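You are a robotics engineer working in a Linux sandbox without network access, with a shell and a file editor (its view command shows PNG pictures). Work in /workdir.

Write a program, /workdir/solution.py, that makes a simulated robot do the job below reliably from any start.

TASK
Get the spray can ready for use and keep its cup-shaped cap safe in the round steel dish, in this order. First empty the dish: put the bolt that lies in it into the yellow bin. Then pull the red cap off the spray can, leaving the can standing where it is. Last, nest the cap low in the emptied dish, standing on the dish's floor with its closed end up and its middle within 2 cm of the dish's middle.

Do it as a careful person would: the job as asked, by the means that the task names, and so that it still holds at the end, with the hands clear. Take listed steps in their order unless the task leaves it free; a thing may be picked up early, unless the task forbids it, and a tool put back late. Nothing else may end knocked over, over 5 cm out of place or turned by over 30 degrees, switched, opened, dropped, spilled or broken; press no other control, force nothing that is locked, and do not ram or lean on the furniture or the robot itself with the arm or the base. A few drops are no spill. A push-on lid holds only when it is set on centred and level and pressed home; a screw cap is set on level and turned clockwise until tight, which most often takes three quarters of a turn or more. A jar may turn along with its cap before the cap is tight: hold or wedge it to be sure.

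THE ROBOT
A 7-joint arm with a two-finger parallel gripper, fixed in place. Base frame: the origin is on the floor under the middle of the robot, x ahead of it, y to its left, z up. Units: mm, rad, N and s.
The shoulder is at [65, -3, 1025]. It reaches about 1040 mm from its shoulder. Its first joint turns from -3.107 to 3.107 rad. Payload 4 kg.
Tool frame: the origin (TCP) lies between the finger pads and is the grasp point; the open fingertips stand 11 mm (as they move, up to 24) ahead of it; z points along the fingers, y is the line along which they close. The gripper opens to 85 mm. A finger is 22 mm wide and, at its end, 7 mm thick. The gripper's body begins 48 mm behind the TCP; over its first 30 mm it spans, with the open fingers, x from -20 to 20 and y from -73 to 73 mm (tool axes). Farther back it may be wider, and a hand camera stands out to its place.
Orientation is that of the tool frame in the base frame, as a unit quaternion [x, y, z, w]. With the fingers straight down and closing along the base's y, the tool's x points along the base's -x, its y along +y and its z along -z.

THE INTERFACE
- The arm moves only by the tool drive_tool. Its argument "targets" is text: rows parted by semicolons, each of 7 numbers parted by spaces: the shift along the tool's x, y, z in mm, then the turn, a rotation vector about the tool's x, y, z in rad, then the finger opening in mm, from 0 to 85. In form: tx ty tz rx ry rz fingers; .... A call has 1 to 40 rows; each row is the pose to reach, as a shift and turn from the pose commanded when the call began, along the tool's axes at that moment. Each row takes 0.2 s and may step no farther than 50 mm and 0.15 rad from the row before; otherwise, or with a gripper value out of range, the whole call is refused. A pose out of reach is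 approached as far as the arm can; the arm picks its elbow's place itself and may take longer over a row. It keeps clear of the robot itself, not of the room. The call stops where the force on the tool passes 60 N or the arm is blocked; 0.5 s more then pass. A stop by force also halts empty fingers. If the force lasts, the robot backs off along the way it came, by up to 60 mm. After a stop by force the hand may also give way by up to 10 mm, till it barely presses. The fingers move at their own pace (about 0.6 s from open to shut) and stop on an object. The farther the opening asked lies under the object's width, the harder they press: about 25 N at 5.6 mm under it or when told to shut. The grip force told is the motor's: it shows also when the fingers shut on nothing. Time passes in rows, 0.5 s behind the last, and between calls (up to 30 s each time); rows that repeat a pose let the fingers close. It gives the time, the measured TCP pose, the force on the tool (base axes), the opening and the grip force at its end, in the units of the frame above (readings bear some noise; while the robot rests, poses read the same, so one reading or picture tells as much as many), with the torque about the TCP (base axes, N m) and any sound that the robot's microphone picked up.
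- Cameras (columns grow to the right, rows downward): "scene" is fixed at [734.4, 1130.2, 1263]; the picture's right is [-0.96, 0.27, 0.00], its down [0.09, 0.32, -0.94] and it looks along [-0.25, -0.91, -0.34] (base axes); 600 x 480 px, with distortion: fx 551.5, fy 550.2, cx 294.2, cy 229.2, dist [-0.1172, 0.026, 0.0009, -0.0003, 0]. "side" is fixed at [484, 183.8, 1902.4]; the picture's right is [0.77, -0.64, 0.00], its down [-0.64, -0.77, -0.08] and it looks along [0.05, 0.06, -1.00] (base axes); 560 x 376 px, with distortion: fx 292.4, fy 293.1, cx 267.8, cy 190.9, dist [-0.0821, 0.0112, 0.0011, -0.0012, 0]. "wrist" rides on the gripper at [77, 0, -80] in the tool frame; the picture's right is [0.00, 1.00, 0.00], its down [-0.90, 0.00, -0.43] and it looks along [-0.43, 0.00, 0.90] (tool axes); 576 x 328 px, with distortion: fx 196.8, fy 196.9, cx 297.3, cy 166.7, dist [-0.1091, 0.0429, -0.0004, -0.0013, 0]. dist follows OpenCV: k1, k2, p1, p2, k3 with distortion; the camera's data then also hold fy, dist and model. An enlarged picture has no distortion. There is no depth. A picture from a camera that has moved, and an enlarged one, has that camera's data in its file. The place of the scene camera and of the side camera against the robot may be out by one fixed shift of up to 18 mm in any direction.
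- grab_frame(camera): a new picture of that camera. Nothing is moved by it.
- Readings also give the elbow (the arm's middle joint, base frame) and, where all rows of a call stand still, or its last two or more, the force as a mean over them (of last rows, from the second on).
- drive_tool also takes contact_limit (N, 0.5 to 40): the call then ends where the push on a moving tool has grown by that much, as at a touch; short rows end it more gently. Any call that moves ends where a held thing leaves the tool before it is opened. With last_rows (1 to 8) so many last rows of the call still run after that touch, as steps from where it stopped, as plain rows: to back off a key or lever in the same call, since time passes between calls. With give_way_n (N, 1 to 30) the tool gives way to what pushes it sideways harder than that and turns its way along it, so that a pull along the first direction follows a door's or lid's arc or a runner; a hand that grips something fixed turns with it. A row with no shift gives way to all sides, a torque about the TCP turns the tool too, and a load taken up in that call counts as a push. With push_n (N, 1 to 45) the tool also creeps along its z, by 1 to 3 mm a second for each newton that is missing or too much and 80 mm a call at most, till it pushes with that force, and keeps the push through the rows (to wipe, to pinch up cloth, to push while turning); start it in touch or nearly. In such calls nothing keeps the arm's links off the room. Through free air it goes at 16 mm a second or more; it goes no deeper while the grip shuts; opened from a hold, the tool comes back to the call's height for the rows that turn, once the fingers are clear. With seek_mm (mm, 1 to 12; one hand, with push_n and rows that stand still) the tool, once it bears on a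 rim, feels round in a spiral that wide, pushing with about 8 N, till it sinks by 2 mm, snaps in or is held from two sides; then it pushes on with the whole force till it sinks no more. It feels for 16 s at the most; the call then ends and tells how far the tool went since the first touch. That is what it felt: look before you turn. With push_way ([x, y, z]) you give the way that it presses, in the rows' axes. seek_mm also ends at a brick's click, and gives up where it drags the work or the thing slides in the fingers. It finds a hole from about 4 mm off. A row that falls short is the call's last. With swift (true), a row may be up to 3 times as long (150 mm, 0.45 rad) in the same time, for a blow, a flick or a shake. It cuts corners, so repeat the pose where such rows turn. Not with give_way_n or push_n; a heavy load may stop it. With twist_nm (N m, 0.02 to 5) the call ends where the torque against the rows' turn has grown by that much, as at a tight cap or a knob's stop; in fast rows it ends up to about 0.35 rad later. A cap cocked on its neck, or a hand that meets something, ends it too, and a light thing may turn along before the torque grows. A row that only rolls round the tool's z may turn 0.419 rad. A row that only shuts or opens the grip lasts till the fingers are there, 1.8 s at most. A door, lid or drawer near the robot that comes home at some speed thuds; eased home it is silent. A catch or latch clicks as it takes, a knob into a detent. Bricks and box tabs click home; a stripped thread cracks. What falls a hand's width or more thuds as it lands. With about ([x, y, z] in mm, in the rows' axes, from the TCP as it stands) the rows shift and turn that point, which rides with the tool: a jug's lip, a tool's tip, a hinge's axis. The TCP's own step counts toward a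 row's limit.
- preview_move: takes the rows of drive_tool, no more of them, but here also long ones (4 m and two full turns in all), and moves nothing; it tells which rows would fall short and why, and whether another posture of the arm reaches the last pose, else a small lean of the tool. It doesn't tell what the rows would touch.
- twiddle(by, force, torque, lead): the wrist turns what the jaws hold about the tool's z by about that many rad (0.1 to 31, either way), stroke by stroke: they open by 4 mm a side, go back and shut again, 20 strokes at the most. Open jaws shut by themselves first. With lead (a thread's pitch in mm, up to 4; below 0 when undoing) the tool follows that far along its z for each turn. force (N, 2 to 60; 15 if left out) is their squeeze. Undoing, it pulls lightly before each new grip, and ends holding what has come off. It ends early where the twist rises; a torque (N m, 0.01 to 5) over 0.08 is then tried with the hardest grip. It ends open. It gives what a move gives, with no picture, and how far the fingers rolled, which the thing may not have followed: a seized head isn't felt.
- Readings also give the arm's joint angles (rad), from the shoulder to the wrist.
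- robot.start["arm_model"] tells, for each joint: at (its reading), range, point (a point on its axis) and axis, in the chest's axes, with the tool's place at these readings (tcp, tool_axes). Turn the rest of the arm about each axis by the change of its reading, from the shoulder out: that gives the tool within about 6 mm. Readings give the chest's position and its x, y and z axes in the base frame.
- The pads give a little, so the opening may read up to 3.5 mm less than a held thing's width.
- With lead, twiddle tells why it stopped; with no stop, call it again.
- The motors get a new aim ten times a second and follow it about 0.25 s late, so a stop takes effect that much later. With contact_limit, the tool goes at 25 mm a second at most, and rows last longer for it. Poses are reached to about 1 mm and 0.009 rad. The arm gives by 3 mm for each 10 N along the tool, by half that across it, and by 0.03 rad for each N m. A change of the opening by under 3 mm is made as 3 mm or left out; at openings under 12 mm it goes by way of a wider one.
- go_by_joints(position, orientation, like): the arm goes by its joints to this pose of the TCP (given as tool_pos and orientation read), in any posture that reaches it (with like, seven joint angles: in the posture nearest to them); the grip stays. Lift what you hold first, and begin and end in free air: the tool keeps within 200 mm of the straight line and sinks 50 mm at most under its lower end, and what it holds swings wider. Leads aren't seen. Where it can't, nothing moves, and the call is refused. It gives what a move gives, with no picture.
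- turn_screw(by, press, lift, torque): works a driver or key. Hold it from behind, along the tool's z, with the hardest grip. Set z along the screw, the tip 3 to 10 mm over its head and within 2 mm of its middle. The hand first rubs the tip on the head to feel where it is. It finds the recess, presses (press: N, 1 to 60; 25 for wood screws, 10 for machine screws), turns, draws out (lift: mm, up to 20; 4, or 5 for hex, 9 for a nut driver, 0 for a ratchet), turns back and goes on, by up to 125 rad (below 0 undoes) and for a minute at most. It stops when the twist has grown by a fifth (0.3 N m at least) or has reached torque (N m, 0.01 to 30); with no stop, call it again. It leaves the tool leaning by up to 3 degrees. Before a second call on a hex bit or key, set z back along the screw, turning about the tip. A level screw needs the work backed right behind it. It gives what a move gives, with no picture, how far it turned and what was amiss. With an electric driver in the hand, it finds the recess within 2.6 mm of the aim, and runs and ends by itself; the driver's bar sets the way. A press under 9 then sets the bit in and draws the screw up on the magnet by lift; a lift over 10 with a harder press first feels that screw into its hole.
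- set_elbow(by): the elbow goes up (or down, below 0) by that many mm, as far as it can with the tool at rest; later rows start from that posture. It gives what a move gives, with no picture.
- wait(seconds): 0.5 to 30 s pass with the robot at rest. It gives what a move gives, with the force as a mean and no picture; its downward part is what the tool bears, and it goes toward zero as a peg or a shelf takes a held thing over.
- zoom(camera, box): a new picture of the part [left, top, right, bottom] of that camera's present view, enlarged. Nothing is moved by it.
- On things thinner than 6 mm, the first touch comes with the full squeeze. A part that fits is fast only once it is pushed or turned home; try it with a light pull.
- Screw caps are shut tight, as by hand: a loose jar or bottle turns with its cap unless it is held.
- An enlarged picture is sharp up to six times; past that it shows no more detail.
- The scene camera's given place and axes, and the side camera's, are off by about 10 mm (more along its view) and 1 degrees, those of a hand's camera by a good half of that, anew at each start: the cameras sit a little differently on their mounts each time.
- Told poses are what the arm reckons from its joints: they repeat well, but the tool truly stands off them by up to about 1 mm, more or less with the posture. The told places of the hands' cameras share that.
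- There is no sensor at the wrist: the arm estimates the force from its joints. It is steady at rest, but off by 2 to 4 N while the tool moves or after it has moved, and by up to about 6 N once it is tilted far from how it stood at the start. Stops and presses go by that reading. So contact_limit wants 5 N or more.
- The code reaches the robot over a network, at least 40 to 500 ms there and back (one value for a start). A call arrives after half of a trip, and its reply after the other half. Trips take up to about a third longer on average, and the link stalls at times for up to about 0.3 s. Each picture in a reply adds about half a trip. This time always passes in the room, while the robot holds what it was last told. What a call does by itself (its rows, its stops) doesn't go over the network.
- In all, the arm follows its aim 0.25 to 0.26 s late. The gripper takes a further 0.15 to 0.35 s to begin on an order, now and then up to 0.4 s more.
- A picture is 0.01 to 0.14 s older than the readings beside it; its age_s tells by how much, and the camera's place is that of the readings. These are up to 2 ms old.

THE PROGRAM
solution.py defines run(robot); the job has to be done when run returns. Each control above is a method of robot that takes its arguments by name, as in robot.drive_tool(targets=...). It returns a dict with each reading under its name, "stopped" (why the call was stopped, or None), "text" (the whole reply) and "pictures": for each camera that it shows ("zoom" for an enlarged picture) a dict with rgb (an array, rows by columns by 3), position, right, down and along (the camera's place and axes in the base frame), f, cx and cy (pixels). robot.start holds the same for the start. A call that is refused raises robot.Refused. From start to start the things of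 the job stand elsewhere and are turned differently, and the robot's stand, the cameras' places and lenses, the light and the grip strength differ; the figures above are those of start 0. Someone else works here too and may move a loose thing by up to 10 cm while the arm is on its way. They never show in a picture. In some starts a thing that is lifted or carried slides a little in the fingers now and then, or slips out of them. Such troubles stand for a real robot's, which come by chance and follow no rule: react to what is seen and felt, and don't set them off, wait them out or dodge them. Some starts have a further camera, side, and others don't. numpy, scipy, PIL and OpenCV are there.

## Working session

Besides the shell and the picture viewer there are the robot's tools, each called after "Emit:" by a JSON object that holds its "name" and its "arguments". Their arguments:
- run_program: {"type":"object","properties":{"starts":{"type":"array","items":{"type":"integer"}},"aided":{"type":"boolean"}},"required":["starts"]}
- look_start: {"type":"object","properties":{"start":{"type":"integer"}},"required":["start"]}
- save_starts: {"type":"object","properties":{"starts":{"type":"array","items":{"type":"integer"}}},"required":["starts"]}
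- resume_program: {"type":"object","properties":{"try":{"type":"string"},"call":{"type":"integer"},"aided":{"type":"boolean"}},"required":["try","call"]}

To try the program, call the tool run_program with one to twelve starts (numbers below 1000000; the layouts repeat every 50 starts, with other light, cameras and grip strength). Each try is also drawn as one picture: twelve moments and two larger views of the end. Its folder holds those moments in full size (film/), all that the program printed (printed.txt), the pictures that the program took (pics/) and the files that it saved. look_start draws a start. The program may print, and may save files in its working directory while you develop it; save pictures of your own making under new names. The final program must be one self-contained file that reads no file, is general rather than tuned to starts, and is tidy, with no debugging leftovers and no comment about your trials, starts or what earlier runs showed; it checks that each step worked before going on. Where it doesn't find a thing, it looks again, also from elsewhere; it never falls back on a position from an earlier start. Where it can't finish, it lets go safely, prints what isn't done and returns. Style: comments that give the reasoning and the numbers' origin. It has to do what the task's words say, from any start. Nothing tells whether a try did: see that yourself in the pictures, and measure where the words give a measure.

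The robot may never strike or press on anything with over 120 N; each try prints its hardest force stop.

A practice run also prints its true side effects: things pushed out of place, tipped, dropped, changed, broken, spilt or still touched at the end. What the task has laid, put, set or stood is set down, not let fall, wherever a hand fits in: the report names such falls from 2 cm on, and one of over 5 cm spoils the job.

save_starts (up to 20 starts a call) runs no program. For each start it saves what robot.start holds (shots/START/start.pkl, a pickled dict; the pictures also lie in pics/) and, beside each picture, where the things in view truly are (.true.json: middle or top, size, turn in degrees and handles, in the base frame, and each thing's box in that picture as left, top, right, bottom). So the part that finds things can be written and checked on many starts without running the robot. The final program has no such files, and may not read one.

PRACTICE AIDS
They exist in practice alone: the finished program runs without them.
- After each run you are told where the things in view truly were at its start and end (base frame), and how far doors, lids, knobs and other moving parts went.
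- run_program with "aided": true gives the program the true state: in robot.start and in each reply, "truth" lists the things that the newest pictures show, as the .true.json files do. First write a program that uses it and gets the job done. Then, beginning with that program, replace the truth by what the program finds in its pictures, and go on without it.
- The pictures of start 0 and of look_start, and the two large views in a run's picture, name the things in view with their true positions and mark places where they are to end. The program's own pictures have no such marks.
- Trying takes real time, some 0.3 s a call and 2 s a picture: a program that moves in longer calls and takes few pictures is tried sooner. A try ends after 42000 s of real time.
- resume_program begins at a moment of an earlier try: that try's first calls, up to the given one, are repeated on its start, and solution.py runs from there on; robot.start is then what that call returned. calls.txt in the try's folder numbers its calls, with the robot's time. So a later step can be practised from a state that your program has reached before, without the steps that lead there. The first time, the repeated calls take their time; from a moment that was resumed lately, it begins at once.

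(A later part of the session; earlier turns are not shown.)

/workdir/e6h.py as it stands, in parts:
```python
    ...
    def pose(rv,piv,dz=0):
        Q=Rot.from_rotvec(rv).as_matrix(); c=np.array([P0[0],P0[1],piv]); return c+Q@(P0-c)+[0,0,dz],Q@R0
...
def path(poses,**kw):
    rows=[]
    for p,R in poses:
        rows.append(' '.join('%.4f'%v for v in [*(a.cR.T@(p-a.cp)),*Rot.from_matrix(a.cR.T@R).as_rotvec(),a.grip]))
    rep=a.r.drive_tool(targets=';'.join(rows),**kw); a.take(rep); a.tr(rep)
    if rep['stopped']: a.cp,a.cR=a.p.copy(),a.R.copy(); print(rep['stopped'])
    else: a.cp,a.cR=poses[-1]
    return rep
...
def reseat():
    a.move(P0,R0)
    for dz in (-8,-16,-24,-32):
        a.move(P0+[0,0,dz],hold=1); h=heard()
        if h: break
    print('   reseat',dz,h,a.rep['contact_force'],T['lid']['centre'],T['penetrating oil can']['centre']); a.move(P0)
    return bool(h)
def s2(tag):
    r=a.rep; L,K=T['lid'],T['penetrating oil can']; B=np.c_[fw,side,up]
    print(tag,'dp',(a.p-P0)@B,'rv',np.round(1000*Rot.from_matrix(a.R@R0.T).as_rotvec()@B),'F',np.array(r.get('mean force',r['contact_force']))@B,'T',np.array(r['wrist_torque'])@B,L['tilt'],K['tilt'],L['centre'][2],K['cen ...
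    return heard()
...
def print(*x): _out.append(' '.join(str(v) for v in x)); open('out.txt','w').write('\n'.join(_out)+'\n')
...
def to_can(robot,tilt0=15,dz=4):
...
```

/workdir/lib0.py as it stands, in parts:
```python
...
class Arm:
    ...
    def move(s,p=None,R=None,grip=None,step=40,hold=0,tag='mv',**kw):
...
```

```bash
cd /workdir && ls && cat lib0.py && cat e6h.py && cat e6.py
```

```text
e1.py
e2.py
e3.py
e4.py
e5.py
e6.py
e6h.py
lib0.py
mont.py
pics
runs
shots
solution.py
start0
summ.py
v
import numpy as np, cv2, pickle, time
from scipy.spatial.transform import Rotation as Rot
np.set_printoptions(precision=2,suppress=True,linewidth=200)
def down(yaw=0.0,tilt=0.0):
    return Rot.from_euler('z',yaw).as_matrix()@np.diag([-1.,1,-1])@Rot.from_euler('y',tilt).as_matrix()
class Arm:
    def __init__(s,robot):
        s.r=robot; s.take(robot.start); s.grip=85.0; s.cp,s.cR=s.p.copy(),s.R.copy(); s.log=[]; s.truth={}
        s.tr(robot.start)
    def tr(s,rep):
        for t in rep.get('truth',[]) or []: s.truth[t['name']]=t
    def take(s,rep):
        s.rep=rep; s.p=np.array(rep['tool_pos'],float); s.R=Rot.from_quat(rep['orientation']).as_matrix()
    def show(s,tag):
        r=s.rep
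        print(tag,'t',r['time_s'],'p',s.p,'cmd',s.cp,'rerr',Rot.from_matrix(s.cR.T@s.R).as_rotvec()*1000,'F',r['contact_force'],'T',r['wrist_torque'],'o',r['opening'],r['grasp_force'],'j',r['joint angles'],r['stopped'],list(r.get('pictures',{})),r.get('sound'))
    def move(s,p=None,R=None,grip=None,step=40,hold=0,tag='mv',**kw):
        p=s.cp if p is None else np.array(p,float); R=s.cR if R is None else R
        if grip is not None: s.grip=grip
        d=s.cR.T@(p-s.cp); w=Rot.from_matrix(s.cR.T@R).as_rotvec()
        n=max(1,int(np.ceil(max(np.linalg.norm(d)/step,np.linalg.norm(w)/0.14))))
        fr=[(i+1)/n for i in range(n)]+[1]*hold
        rows=';'.join(' '.join('%.4f'%v for v in [*(d*f),*(w*f),s.grip]) for f in fr)
        rep=s.r.drive_tool(targets=rows,**kw); s.take(rep); s.tr(rep)
        if rep['stopped']: s.cp,s.cR=s.p.copy(),s.R.copy()
        else: s.cp,s.cR=p,R
        s.show(tag); return rep
    def pic(s,cam='wrist',box=None,tag=''):
        rep=s.r.grab_frame(camera=cam) if box is None else s.r.zoom(camera=cam,box=[int(b) for b in box])
        s.tr(rep)
        pic=rep['pictures'][cam if box is None else 'zoom']
        s.log.append(dict(tag=tag,pic=pic,p=s.p.copy(),R=s.R.copy(),box=box,cam=cam,truth=dict(s.truth),opening=s.rep['opening']))
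        return pic
    def save(s): pickle.dump(s.log,open('log.pkl','wb'))
def proj(c,P):
    d=np.array(P,float)-c['position']; x,y=d@c['right']/(d@c['along']),d@c['down']/(d@c['along'])
    k=c.get('dist',[0]*5); r2=x*x+y*y; g=1+k[0]*r2+k[1]*r2*r2
    return np.array([c['f']*x*g+c['cx'],c.get('fy',c['f'])*y*g+c['cy']])
def hand(az,tilt=0.0):
    z=np.array([np.sin(tilt)*np.cos(az),np.sin(tilt)*np.sin(az),-np.cos(tilt)]); x=np.array([np.cos(tilt)*np.cos(az),np.cos(tilt)*np.sin(az),np.sin(tilt)])
    return np.c_[x,np.cross(z,x),z]
def gbj(a,p,R,like):
    rep=a.r.go_by_joints(position=[float(x) for x in p],orientation=[float(x) for x in Rot.from_matrix(R).as_quat()],like=like); a.take(rep); a.cp,a.cR=np.array(p,float),R; a.show('gbj')
def setup(robot):
    global a,T,P0,R0,side,fw,up,pose,st,test
    a=Arm(robot); a.grip=0; T=a.truth; a.show=lambda t:None
    a.pic('scene'); P0,R0=a.cp.copy(),a.cR.copy(); side=R0[:,1]; fw=np.cross([0,0,1],side); up=np.array([0,0,1.])
    def st(tag):
        L,K=T['lid'],T['penetrating oil can']; r=a.rep
        print(tag,'|L',L['centre'],L['yaw'],L['tilt'],'K',K['centre'],K['yaw'],K['tilt'],'F',r['contact_force'],'T',r['wrist_torque'],r['opening'],r['stopped'] or '',[l for l in r['text'].split('\n') if 'sound' in l or 'hear' in l or 'click' in l] or '')
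    def pose(rv,piv,dz=0):
        Q=Rot.from_rotvec(rv).as_matrix(); c=np.array([P0[0],P0[1],piv]); return c+Q@(P0-c)+[0,0,dz],Q@R0
    def test(tag):
        a.move(P0,R0); a.move(P0+[0,0,7],hold=1); st('TEST '+tag); ok=T['penetrating oil can']['centre'][2]<864; a.move(P0)
        return ok
def path(poses,**kw):
    rows=[]
    for p,R in poses:
        rows.append(' '.join('%.4f'%v for v in [*(a.cR.T@(p-a.cp)),*Rot.from_matrix(a.cR.T@R).as_rotvec(),a.grip]))
    rep=a.r.drive_tool(targets=';'.join(rows),**kw); a.take(rep); a.tr(rep)
    if rep['stopped']: a.cp,a.cR=a.p.copy(),a.R.copy(); print(rep['stopped'])
    else: a.cp,a.cR=poses[-1]
    return rep
def heard(): return [l for l in a.rep['text'].split('\n') if l.startswith('heard')]
def reseat():
    a.move(P0,R0)
    for dz in (-8,-16,-24,-32):
        a.move(P0+[0,0,dz],hold=1); h=heard()
        if h: break
    print('   reseat',dz,h,a.rep['contact_force'],T['lid']['centre'],T['penetrating oil can']['centre']); a.move(P0)
    return bool(h)
def s2(tag):
    r=a.rep; L,K=T['lid'],T['penetrating oil can']; B=np.c_[fw,side,up]
    print(tag,'dp',(a.p-P0)@B,'rv',np.round(1000*Rot.from_matrix(a.R@R0.T).as_rotvec()@B),'F',np.array(r.get('mean force',r['contact_force']))@B,'T',np.array(r['wrist_torque'])@B,L['tilt'],K['tilt'],L['centre'][2],K['centre'][2],r['opening'],r['grasp_force'],heard() or '',r['stopped'] or '')
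    return heard()
import builtins
_out=[]
def print(*x): _out.append(' '.join(str(v) for v in x)); open('out.txt','w').write('\n'.join(_out)+'\n')
SH=np.array([60,0,1025.])
def reach(p,R): return np.linalg.norm(np.array(p)-310*R[:,2]-SH)
def to_can(robot,tilt0=15,dz=4):
    global a,T,P0,R0,side,fw,up
    setup(robot); 
    C=np.array(T['lid']['centre']); az=np.arctan2(C[1],C[0]-60)
    for tilt in np.radians(np.arange(tilt0,65,5)):
        R=hand(az,tilt); G=C+[0,0,dz]
        if max(reach(G+[0,0,60],R),reach(G-130*R[:,2]+[0,0,15],R))<705: break
    gbj(a,G-130*R[:,2]+[0,0,30],R,[az,0.7,0,1.1,0,0.6,0])
    for d in (70,50,50,0):
        C=np.array(T['lid']['centre']); G=C+[0,0,dz]; a.move(G-R[:,2]*d,R,grip=85)
    a.move(grip=0,hold=3)
    P0,R0=a.cp.copy(),a.cR.copy(); side=R0[:,1]; fw=np.cross([0,0,1],side)
    print('tilt',np.degrees(tilt),a.rep['opening'],a.rep['grasp_force'],a.rep['joint angles']); s2('base')
def run(robot):
    to_can(robot)
    def slow(dz,sg,rate=.005,amp=0.08):
        a.move(*pose(fw*0,910,3)); a.move(*pose(fw*0,910,dz),hold=1); f0=a.rep['contact_force'][2]
        n=int(round(amp/rate)); 
        for k in range(0,n,4):
            path([pose(fw*sg*(k+i+1)*rate,910,dz) for i in range(4)])
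            if heard(): break
        return s2(f'dz {dz} sg {sg} k {k} f0 {f0}')
    for dz in (-2,-1,-3,0,-5,-8):
        for sg in (1,-1):
            if slow(dz,sg): return
```

```bash
cd /workdir && for k in 1 2 3; do echo == $k; head -c 7000 runs/016_start$k/out.txt; done
```

```text
== 1
tilt 14.999999999999998 66.0 26.6 [0.642, 0.428, -0.037, 1.721, 0.023, 0.73, -0.014]
base dp [-0.61 -0.36  0.2 ] rv [-1.  2.  3.] F [ 0.38 -0.13 -0.17] T [-0.09  0.05 -0.03] 0 0 933.0 861.0 66.0 26.6  
dz -2 sg 1 k 12 f0 3.2 dp [0.65 4.48 1.2 ] rv [58.  5. -2.] F [2.19 1.74 4.  ] T [-0.81 -0.25 -0.03] 3 2 934.0 862.0 66.0 26.9  
dz -2 sg -1 k 12 f0 1.7 dp [ 1.22 -6.19  1.4 ] rv [-60.   2.  -1.] F [ 0.1 -3.5  4. ] T [ 0.37 -0.09 -0.02] 4 4 935.0 863.0 66.0 26.8  
dz -1 sg 1 k 12 f0 0.7 dp [0.54 4.14 0.9 ] rv [56. -0. -5.] F [1.74 3.43 3.6 ] T [-0.76 -0.18  0.06] 3 2 934.0 862.0 66.0 26.7  
dz -1 sg -1 k 12 f0 -0.4 dp [ 0.22 -4.3   1.  ] rv [-56.  -0.   2.] F [ 0.98 -2.67  3.3 ] T [ 0.62 -0.21  0.03] 3 3 934.0 863.0 65.5 26.5  
dz -3 sg 1 k 12 f0 3.5 dp [0.36 4.37 0.2 ] rv [57.  4. -4.] F [2.36 0.73 4.  ] T [-1.18 -0.32 -0.05] 2 2 934.0 862.0 66.0 27.2  
dz -3 sg -1 k 12 f0 4.4 dp [ 0.27 -2.59  0.8 ] rv [-71.   7.  -0.] F [0.13 1.12 5.3 ] T [ 0.29 -0.1   0.14] 5 0 935.0 861.0 65.5 26.5  
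dz 0 sg 1 k 12 f0 1.8 dp [0.04 1.56 1.5 ] rv [77.  5. -2.] F [ 1.84 -0.71  2.6 ] T [-0.33 -0.24  0.14] 4 0 935.0 861.0 65.5 26.8  
dz 0 sg -1 k 12 f0 1.6 dp [ 0.07 -1.86  1.4 ] rv [-75.   1.  -1.] F [1.28 1.28 2.2 ] T [0.05 0.03 0.01] 5 0 935.0 861.0 65.5 26.9  
dz -5 sg 1 k 12 f0 5.8 dp [0.8  2.04 0.3 ] rv [71.  3.  4.] F [ 0.93 -1.17  8.  ] T [-0.4  -0.27  0.02] 3 0 934.0 861.0 65.5 26.9  
dz -5 sg -1 k 12 f0 6.5 dp [ 0.68 -2.14  1.  ] rv [-70.   7.  -4.] F [-1.05  0.19  9.2 ] T [ 0.05  0.18 -0.15] 5 0 935.0 861.0 65.5 26.5  
dz -8 sg 1 k 12 f0 11.4 dp [ 1.28  4.98 -0.7 ] rv [54.  6. -5.] F [ 1.83  2.35 10.9 ] T [-1.04 -0.29  0.22] 2 2 934.0 862.0 66.0 26.6  
dz -8 sg -1 k 12 f0 9.0 dp [ 2.3  -4.18 -1.2 ] rv [-63.  10.  -1.] F [ 0.29 -1.17  8.9 ] T [ 0.67 -0.03 -0.03] 3 3 934.0 862.0 65.5 27.0  
== 2
tilt 35.0 64.6 38.0 [0.857, 0.977, -0.002, 0.815, 0.0, 0.74, 0.002]
base dp [-0.42 -0.03  0.4 ] rv [ 3. -2.  0.] F [0.01 2.52 1.33] T [0.26 0.01 0.01] 1 1 933.0 861.0 64.6 38.0  
dz -2 sg 1 k 8 f0 2.0 dp [0.23 1.65 1.8 ] rv [55. -2. -4.] F [-0.77  2.78  5.2 ] T [ 0.25 -0.07 -0.01] 2 0 935.0 861.0 64.6 38.6 ['heard: pop'] 
== 3
tilt 14.999999999999998 65.2 42.4 [0.838, 0.791, -0.014, 1.056, 0.009, 1.035, 0.0]
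base dp [-0.25  0.62  0.  ] rv [0. 0. 3.] F [ 0.91 -0.67  0.61] T [-0.1  -0.13  0.05] 0 0 933.0 861.0 65.2 42.4  
dz -2 sg 1 k 12 f0 2.8 dp [0.87 4.3  1.4 ] rv [58. -0. -0.] F [-0.11  1.83  4.9 ] T [-0.74 -0.22 -0.02] 3 3 934.0 862.0 65.2 42.5  
dz -2 sg -1 k 12 f0 4.0 dp [ 0.57 -6.91  1.6 ] rv [-55.   4.   3.] F [-0.4  -3.78  4.  ] T [0.68 0.05 0.09] 3 3 934.0 862.0 65.2 42.3  
dz -1 sg 1 k 4 f0 0.9 dp [-0.4   0.75  0.2 ] rv [35.  3.  1.] F [-0.63 -1.31  3.8 ] T [-0.2  -0.15  0.02] 2 0 933.0 861.0 65.2 41.9 ['heard: pop'] 
```

```bash
cd /workdir && cut -c1-220 runs/016_start1/calls.txt | sed -n 1,60p; ls runs/016_start1; cat runs/016_start1/printed.txt | tail -20
```

```text
1 0.1 s grab_frame
2 6.7 s go_by_joints
3 8.0 s drive_tool
4 8.8 s drive_tool
5 9.7 s drive_tool
6 10.7 s drive_tool
7 12.6 s drive_tool
8 13.4 s drive_tool
9 14.5 s drive_tool
10 15.9 s drive_tool
11 17.4 s drive_tool
12 18.8 s drive_tool
13 20.2 s drive_tool
14 21.1 s drive_tool
15 22.1 s drive_tool
16 23.6 s drive_tool
17 25.0 s drive_tool
18 26.5 s drive_tool
19 27.9 s drive_tool
20 28.7 s drive_tool
21 29.9 s drive_tool
22 31.4 s drive_tool
23 32.8 s drive_tool
24 34.3 s drive_tool
25 35.7 s drive_tool
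26 36.6 s drive_tool
27 37.6 s drive_tool
28 39.1 s drive_tool
29 40.5 s drive_tool
30 42.0 s drive_tool
31 43.4 s drive_tool
32 44.2 s drive_tool
33 45.3 s drive_tool
34 46.7 s drive_tool
35 48.2 s drive_tool
36 49.6 s drive_tool
37 51.0 s drive_tool
38 51.9 s drive_tool
39 52.9 s drive_tool
40 54.4 s drive_tool
41 55.9 s drive_tool
42 57.3 s drive_tool
43 58.7 s drive_tool
44 59.6 s drive_tool
45 60.6 s drive_tool
46 62.0 s drive_tool
47 63.5 s drive_tool
48 64.9 s drive_tool
49 66.4 s drive_tool
50 67.2 s drive_tool
51 68.3 s drive_tool
52 69.7 s drive_tool
53 71.1 s drive_tool
54 72.6 s drive_tool
55 74.0 s drive_tool
56 74.8 s drive_tool
57 75.9 s drive_tool
58 77.4 s drive_tool
59 78.8 s drive_tool
60 80.3 s drive_tool
calls.txt
film
film.png
out.txt
pics
printed.txt
solution.py
```

```bash
cd /workdir && for k in 0 4 5; do echo == $k; cut -c1-200 runs/016_start$k/out.txt; done; ls runs
```

```text
== 0
tilt 45.0 65.1 24.5 [0.897, 1.035, 0.045, 0.805, -0.07, 0.518, 0.04]
base dp [-0.22  0.05  0.1 ] rv [ 1. -1.  1.] F [-1.77  0.17 -0.13] T [ 0.05  0.38 -0.15] 0 0 933.0 861.0 65.1 24.5  
dz -2 sg 1 k 12 f0 3.8 dp [-0.07  4.97  1.  ] rv [53.  5. -5.] F [-1.11  1.17  2.7 ] T [-0.53  0.25 -0.2 ] 3 3 934.0 862.0 65.1 24.9  
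dz -2 sg -1 k 12 f0 3.3 dp [ 0.76 -6.18  1.2 ] rv [-61.   1.   3.] F [-3.   -1.93  3.5 ] T [ 0.74  0.36 -0.01] 3 3 934.0 863.0 64.8 24.1  
dz -1 sg 1 k 12 f0 -3.0 dp [-0.03  3.12  1.3 ] rv [63.  4. -0.] F [-1.69  1.25  1.4 ] T [-0.19  0.58 -0.32] 4 4 935.0 863.0 64.8 23.7  
dz -1 sg -1 k 12 f0 0.7 dp [ 0.1  -3.19  1.5 ] rv [-64.   4.  -0.] F [-1.84 -2.24  2.9 ] T [ 0.51  0.4  -0.27] 3 3 935.0 863.0 64.8 24.4  
dz -3 sg 1 k 12 f0 2.3 dp [0.2  5.14 1.3 ] rv [58.  5. -7.] F [-1.54  1.91  4.2 ] T [-0.53  0.35 -0.24] 3 3 934.0 863.0 64.8 24.0  
dz -3 sg -1 k 12 f0 1.3 dp [ 0.25 -5.38  1.6 ] rv [-62.   3.   3.] F [-1.24 -1.83  5.3 ] T [ 0.59  0.1  -0.2 ] 3 3 935.0 863.0 64.8 24.4  
dz 0 sg 1 k 12 f0 -2.6 dp [-0.09  3.05  1.6 ] rv [70.  3. -2.] F [-0.51  1.58  0.6 ] T [-0.41  0.29 -0.19] 4 4 935.0 863.0 64.8 24.3  
dz 0 sg -1 k 12 f0 -2.6 dp [ 0.03 -3.9   1.7 ] rv [-72.   2.   6.] F [-0.96 -1.02  0.9 ] T [ 0.49  0.4  -0.03] 4 4 935.0 863.0 64.8 24.4  
dz -5 sg 1 k 12 f0 3.7 dp [0.17 5.42 1.3 ] rv [52.  7. -5.] F [-2.95  1.77  2.  ] T [-0.59  0.38 -0.26] 3 3 934.0 862.0 64.8 24.8  
dz -5 sg -1 k 12 f0 3.7 dp [ 0.48 -5.57  1.1 ] rv [-59.   2.   2.] F [-2.2  -1.43  3.7 ] T [ 0.8   0.3  -0.06] 3 3 934.0 862.0 64.8 23.9  
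dz -8 sg 1 k 12 f0 3.2 dp [1.39 4.54 1.3 ] rv [61.  8.  0.] F [-2.74  1.08  3.2 ] T [-0.51  0.5  -0.25] 4 4 935.0 863.0 64.8 24.5  
dz -8 sg -1 k 12 f0 4.4 dp [ 1.22 -5.78  0.9 ] rv [-58.  10.   4.] F [-3.08 -2.65  4.9 ] T [ 0.7   0.15 -0.27] 3 3 934.0 862.0 64.8 24.5  
== 4
tilt 14.999999999999998 65.5 19.7 [0.531, 0.705, -0.03, 1.22, 0.026, 0.956, -0.016]
base dp [-0.19 -0.46 -0.2 ] rv [-0. -2.  1.] F [ 1.23  2.28 -1.77] T [ 0.3  -0.05  0.26] 0 0 933.0 861.0 65.5 19.7  
dz -2 sg 1 k 12 f0 2.7 dp [0.47 5.2  0.6 ] rv [56.  4. -6.] F [1.44 3.22 4.  ] T [-0.4  -0.35  0.24] 3 2 934.0 862.0 65.5 19.9  
dz -2 sg -1 k 12 f0 2.0 dp [-0.12 -5.57  0.2 ] rv [-64.   4.   2.] F [ 2.44 -0.74  5.7 ] T [ 0.75 -0.26 -0.06] 3 3 934.0 862.0 65.2 19.5  
dz -1 sg 1 k 12 f0 0.8 dp [0.27 3.21 0.3 ] rv [63. -1. -3.] F [2.15 2.24 1.4 ] T [-0.43 -0.18  0.18] 3 3 934.0 862.0 65.2 19.3  
dz -1 sg -1 k 12 f0 -0.7 dp [ 0.2  -2.45  0.2 ] rv [-63.  -2.  -0.] F [ 3.04 -0.38  3.8 ] T [ 0.72 -0.29  0.17] 3 3 934.0 862.0 65.2 18.6  
dz -3 sg 1 k 12 f0 1.5 dp [ 0.01  4.8  -0.4 ] rv [56.  2. -4.] F [1.12 2.78 4.9 ] T [-0.4  -0.15  0.3 ] 3 3 934.0 862.0 65.2 19.5  
dz -3 sg -1 k 12 f0 3.6 dp [ 0.72 -5.42 -0.6 ] rv [-60.   3.   0.] F [ 0.4  -1.04  5.  ] T [ 0.65 -0.04  0.18] 3 3 934.0 862.0 64.8 18.5  
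dz 0 sg 1 k 12 f0 -2.9 dp [-0.38  0.24  0.3 ] rv [76.  3.  1.] F [ 2.53  1.42 -2.  ] T [ 0.03 -0.26  0.28] 4 4 935.0 863.0 64.8 18.7  
dz 0 sg -1 k 12 f0 -1.6 dp [ 0.25 -2.54 -0.4 ] rv [-70.   2.   1.] F [ 1.99 -0.19 -0.5 ] T [ 0.4 -0.4  0.1] 4 4 935.0 863.0 64.8 18.3  
dz -5 sg 1 k 12 f0 3.4 dp [ 1.09  5.34 -0.5 ] rv [59.  5.  1.] F [-0.84  3.12  3.  ] T [-0.56  0.03  0.05] 3 3 934.0 862.0 64.8 18.4  
dz -5 sg -1 k 12 f0 4.8 dp [ 0.37 -5.04 -0.6 ] rv [-63.   6.   2.] F [ 1.02 -0.9   5.6 ] T [ 0.78 -0.12  0.14] 3 3 934.0 863.0 64.8 19.2  
dz -8 sg 1 k 12 f0 5.6 dp [ 1.34  6.08 -1.7 ] rv [53.  7. -4.] F [1.64 1.35 6.  ] T [-0.96 -0.52 -0.06] 3 3 934.0 862.0 64.8 18.9  
dz -8 sg -1 k 12 f0 5.0 dp [ 1.45 -4.5  -1.7 ] rv [-63.   6.   4.] F [1.59 0.27 5.1 ] T [ 0.54 -0.31  0.09] 4 4 935.0 863.0 64.8 18.2  
== 5
tilt 14.999999999999998 66.0 31.7 [0.993, 0.77, -0.005, 1.094, 0.007, 1.016, -0.007]
base dp [-0.05 -0.44  0.  ] rv [-2. -1. -5.] F [-2.35 -0.77 -1.06] T [-0.15  0.48  0.13] 0 0 933.0 861.0 66.0 31.7  
dz -2 sg 1 k 12 f0 1.3 dp [0.17 5.97 1.6 ] rv [52.  1. -2.] F [-2.34  0.8   3.6 ] T [-0.81  0.2   0.05] 3 3 934.0 862.0 66.0 31.5  
dz -2 sg -1 k 12 f0 1.7 dp [-0.1  -4.94  1.3 ] rv [-58.   4.   2.] F [-2.18 -4.66  4.7 ] T [0.38 0.26 0.18] 3 3 934.0 862.0 66.0 31.7  
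dz -1 sg 1 k 12 f0 2.6 dp [-0.12  6.63  1.6 ] rv [55.  3. -4.] F [-1.23  1.04  4.5 ] T [-0.85  0.33  0.12] 3 3 935.0 863.0 66.0 31.9  
dz -1 sg -1 k 12 f0 1.2 dp [-0.05 -4.13  1.1 ] rv [-55.   3.   1.] F [-1.47 -3.93  4.3 ] T [0.41 0.17 0.14] 3 3 934.0 862.0 66.0 31.5  
dz -3 sg 1 k 12 f0 3.8 dp [0.71 6.45 1.3 ] rv [54.  2. -6.] F [-2.5   2.57  4.7 ] T [-0.7   0.41 -0.13] 3 3 935.0 863.0 66.0 31.4  
dz -3 sg -1 k 12 f0 3.6 dp [ 0.38 -5.13  1.3 ] rv [-59.   6.   2.] F [-2.4 -5.   4.2] T [0.46 0.16 0.16] 3 3 934.0 862.0 66.0 31.4  
dz 0 sg 1 k 12 f0 -0.2 dp [-0.52  5.1   1.4 ] rv [55.  0. -6.] F [-1.15  0.98  3.4 ] T [-0.95  0.24 -0.01] 4 3 935.0 863.0 66.0 31.5  
dz 0 sg -1 k 12 f0 0.1 dp [-0.67 -3.62  1.2 ] rv [-59.   1.   2.] F [-0.82 -4.59  2.6 ] T [0.32 0.17 0.04] 3 3 934.0 862.0 66.0 31.6  
dz -5 sg 1 k 12 f0 3.5 dp [1.19 6.26 1.4 ] rv [57.  4. -5.] F [-3.51  0.84  3.9 ] T [-1.12  0.37 -0.09] 4 4 935.0 863.0 65.5 31.7  
dz -5 sg -1 k 12 f0 3.5 dp [ 0.63 -5.65  0.7 ] rv [-57.   7.   1.] F [-3.59 -4.82  3.  ] T [0.14 0.31 0.17] 3 3 934.0 862.0 65.5 31.4  
dz -8 sg 1 k 12 f0 7.8 dp [1.21 6.84 0.9 ] rv [49.  7. -2.] F [-4.42  0.71  8.3 ] T [-1.3   0.28 -0.21] 3 3 934.0 862.0 65.5 31.9  
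dz -8 sg -1 k 12 f0 8.1 dp [ 0.75 -5.84  0.  ] rv [-51.   6.  10.] F [-3.85 -4.66  6.3 ] T [0.59 0.32 0.14] 3 3 934.0 862.0 65.5 31.8  
003_start0
004_start0
005_start0
005_start1
005_start7
006_start0
007_start0
007_start1
007_start2
007_start3
007_start4
007_start5
008_start0
009_start0
010_start0
011_start0
012_start0
013_start0
014_start0
015_start0
016_start0
016_start1
016_start2
016_start3
016_start4
016_start5
```

```bash
cd /workdir && cat > e7.py <<'EOF'
def regrip():
    global P0,R0
    a.move(P0,R0); a.move(grip=85,hold=3)
    C=np.array(T['lid']['centre']); a.move(C+[0,0,4],R0,hold=1); a.move(grip=0,hold=3); P0=a.cp.copy()
def Fz(): return a.rep.get('mean force',a.rep['contact_force'])[2]
def press(n):
    f0=Fz(); dz=0
    while dz>-40:
        dz-=3; a.move(P0+[0,0,dz],hold=2)
        if Fz()-f0>=n: break
    return dz
def run(robot):
    to_can(robot)
    def trial(name,n,fn,N,per=2):
        regrip(); s2('start '+name); dz=press(n); s2(f' pressed {dz}')
        for k in range(0,N,per):
            path([fn(k+i+1,dz) for i in range(per)])
            h=s2(f'  k {k+per}')
            if h or a.rep['stopped']: break
        print('RESULT',name,n,bool(h),k+per)
        if h: reseat()
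        else:
            path([fn(N-i,dz) for i in range(0,N+1,2)]); 
            if s2('  back'): print('RESULT back',name); reseat()
    trial('rockfw+',14,lambda k,dz:pose(fw*0.0125*k,910,dz),16)
    trial('rockfw-',8,lambda k,dz:pose(-fw*0.0125*k,910,dz),16)
EOF
cat lib0.py e6h.py e7.py > solution.py
```

```text
(no output)
```

Emit:
{"name": "run_program", "arguments": {"starts": [0,1,2,3,4,5], "aided": true}}

```text
start 0: the program ran to its end; ended at 60 s after 43 calls; force stops 0; side effects: lubricant can is still touched; lubricant can/cap is still touched; picture: runs/017_start0/film.png
truly, at the start (base frame, mm): bolt middle [585.0, 250.0, 803.0], turned -90.0 degrees; parts bin middle [567.0, 26.0, 842.0], turned 123.0 degrees; penetrating oil can middle [620.0, 684.0, 861.0], turned -120.0 degrees; lid middle [620.0, 684.0, 933.0], turned -120.0 degrees; parts dish top [585.0, 250.0, 794.0], turned -90.0 degrees
truly, at the end (base frame, mm): bolt middle [585.0, 250.0, 803.0], turned -90.0 degrees; parts bin middle [567.0, 26.0, 842.0], turned 123.0 degrees; penetrating oil can middle [625.0, 680.0, 861.0], turned -119.0 degrees; lid middle [626.0, 680.0, 933.0], turned -119.0 degrees; parts dish top [585.0, 250.0, 794.0], turned -90.0 degrees; nipple tray middle [605.0, 970.0, 788.0], turned -90.0 degrees; printed hang tag middle [1037.0, 766.0, 780.0], turned -90.0 degrees

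start 1: the program ran to its end; ended at 55 s after 39 calls; force stops 0; side effects: lubricant can/cap is still touched; picture: runs/017_start1/film.png
truly, at the start (base frame, mm): bolt middle [535.0, 150.0, 803.0], turned -90.0 degrees; parts bin middle [462.0, -274.0, 842.0], turned 1.0 degrees; penetrating oil can middle [466.0, 323.0, 861.0], turned 41.0 degrees; lid middle [466.0, 323.0, 933.0], turned 41.0 degrees; parts dish top [535.0, 150.0, 794.0], turned -90.0 degrees
truly, at the end (base frame, mm): bolt middle [535.0, 150.0, 803.0], turned -90.0 degrees; parts bin middle [462.0, -274.0, 842.0], turned 1.0 degrees; penetrating oil can middle [470.0, 313.0, 861.0], turned 49.0 degrees; lid middle [470.0, 313.0, 933.0], turned 49.0 degrees; parts dish top [535.0, 150.0, 794.0], turned -90.0 degrees; steel parts dish middle [535.0, 150.0, 801.0], turned -90.0 degrees

start 2: the program ran to its end; ended at 56 s after 43 calls; force stops 0; side effects: lubricant can/cap is still touched; picture: runs/017_start2/film.png
truly, at the start (base frame, mm): bolt middle [585.0, 200.0, 803.0], turned -90.0 degrees; parts bin middle [621.0, -24.0, 842.0], turned -179.0 degrees; penetrating oil can middle [604.0, 631.0, 861.0], turned -163.0 degrees; lid middle [604.0, 631.0, 933.0], turned -163.0 degrees; parts dish top [585.0, 200.0, 794.0], turned -90.0 degrees
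truly, at the end (base frame, mm): bolt middle [585.0, 200.0, 803.0], turned -90.0 degrees; parts bin middle [621.0, -24.0, 842.0], turned -179.0 degrees; penetrating oil can middle [606.0, 627.0, 861.0], turned -165.0 degrees; lid middle [606.0, 628.0, 933.0], turned -164.0 degrees; parts dish top [585.0, 200.0, 794.0], turned -90.0 degrees; nipple tray middle [605.0, 920.0, 788.0], turned -90.0 degrees

start 3: the program ran to its end; ended at 54 s after 40 calls; force stops 0; side effects: lubricant can/cap is still touched; picture: runs/017_start3/film.png
truly, at the start (base frame, mm): bolt middle [535.0, 150.0, 803.0], turned -90.0 degrees; parts bin middle [500.0, -91.0, 842.0], turned 98.0 degrees; penetrating oil can middle [511.0, 511.0, 861.0], turned 131.0 degrees; lid middle [511.0, 511.0, 933.0], turned 131.0 degrees; parts dish top [535.0, 150.0, 794.0], turned -90.0 degrees; steel parts dish middle [535.0, 150.0, 801.0], turned -90.0 degrees
truly, at the end (base frame, mm): bolt middle [535.0, 150.0, 803.0], turned -90.0 degrees; parts bin middle [500.0, -91.0, 842.0], turned 98.0 degrees; penetrating oil can middle [516.0, 506.0, 861.0], turned 128.0 degrees; lid middle [515.0, 506.0, 933.0], turned 128.0 degrees; parts dish top [535.0, 150.0, 794.0], turned -90.0 degrees; spoke nipple middle [565.0, 839.0, 786.0], turned 153.0 degrees; spoke nipple middle [571.0, 847.0, 786.0], turned -34.0 degrees; spoke nipple middle [529.0, 852.0, 786.0], turned -157.0 degrees; steel parts dish middle [535.0, 150.0, 801.0], turned -90.0 degrees; spoke nipple middle [563.0, 859.0, 786.0], turned 174.0 degrees; spoke nipple middle [580.0, 859.0, 786.0], turned -17.0 degrees; spoke nipple middle [547.0, 865.0, 786.0], turned -176.0 degrees; spoke nipple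 middle [578.0, 868.0, 786.0], turned 175.0 degrees; nipple tray middle [555.0, 870.0, 788.0], turned -90.0 degrees; spoke nipple middle [549.0, 872.0, 786.0], turned 169.0 degrees; spoke nipple middle [533.0, 881.0, 786.0], turned -148.0 degrees

start 4: the program ran to its end; ended at 56 s after 40 calls; force stops 0; side effects: lubricant can/cap is still touched; picture: runs/017_start4/film.png
truly, at the start (base frame, mm): bolt middle [585.0, 200.0, 803.0], turned -90.0 degrees; parts bin middle [567.0, -165.0, 842.0], turned 30.0 degrees; penetrating oil can middle [613.0, 336.0, 861.0], turned 2.0 degrees; lid middle [613.0, 336.0, 933.0], turned 2.0 degrees; parts dish top [585.0, 200.0, 794.0], turned -90.0 degrees
truly, at the end (base frame, mm): bolt middle [585.0, 200.0, 803.0], turned -90.0 degrees; parts bin middle [567.0, -165.0, 842.0], turned 30.0 degrees; penetrating oil can middle [618.0, 328.0, 861.0], turned -3.0 degrees; lid middle [618.0, 328.0, 933.0], turned -3.0 degrees; parts dish top [585.0, 200.0, 794.0], turned -90.0 degrees; steel parts dish middle [585.0, 200.0, 801.0], turned -90.0 degrees

start 5: the program ran to its end; ended at 72 s after 41 calls; force stops 0; side effects: lubricant can/cap is still touched; picture: runs/017_start5/film.png
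truly, at the start (base frame, mm): bolt middle [485.0, 200.0, 803.0], turned -90.0 degrees; parts bin middle [450.0, -66.0, 842.0], turned -141.0 degrees; penetrating oil can middle [426.0, 566.0, 861.0], turned -36.0 degrees; lid middle [426.0, 566.0, 933.0], turned -36.0 degrees; parts dish top [485.0, 200.0, 794.0], turned -90.0 degrees
truly, at the end (base frame, mm): bolt middle [485.0, 200.0, 803.0], turned -90.0 degrees; parts bin middle [450.0, -66.0, 842.0], turned -141.0 degrees; penetrating oil can middle [431.0, 559.0, 861.0], turned -38.0 degrees; lid middle [432.0, 559.0, 933.0], turned -38.0 degrees; parts dish top [485.0, 200.0, 794.0], turned -90.0 degrees; spoke nipple middle [509.0, 871.0, 786.0], turned 176.0 degrees; spoke nipple middle [473.0, 893.0, 786.0], turned -26.0 degrees; spoke nipple middle [532.0, 886.0, 786.0], turned -138.0 degrees; spoke nipple middle [515.0, 889.0, 786.0], turned 153.0 degrees; spoke nipple middle [479.0, 902.0, 786.0], turned -157.0 degrees; spoke nipple middle [521.0, 897.0, 786.0], turned -34.0 degrees; spoke nipple middle [496.0, 900.0, 786.0], turned 62.0 degrees; spoke nipple middle [513.0, 909.0, 786.0], turned 174.0 degrees; spoke nipple middle [483.0, 914.0, 786.0], turned 122.0 degrees; spoke nipple middle [497.0, 915.0, 786.0], turned -176.0 degrees; steel parts dish middle [485.0, 200.0, 801.0], turned -90.0 degrees
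```

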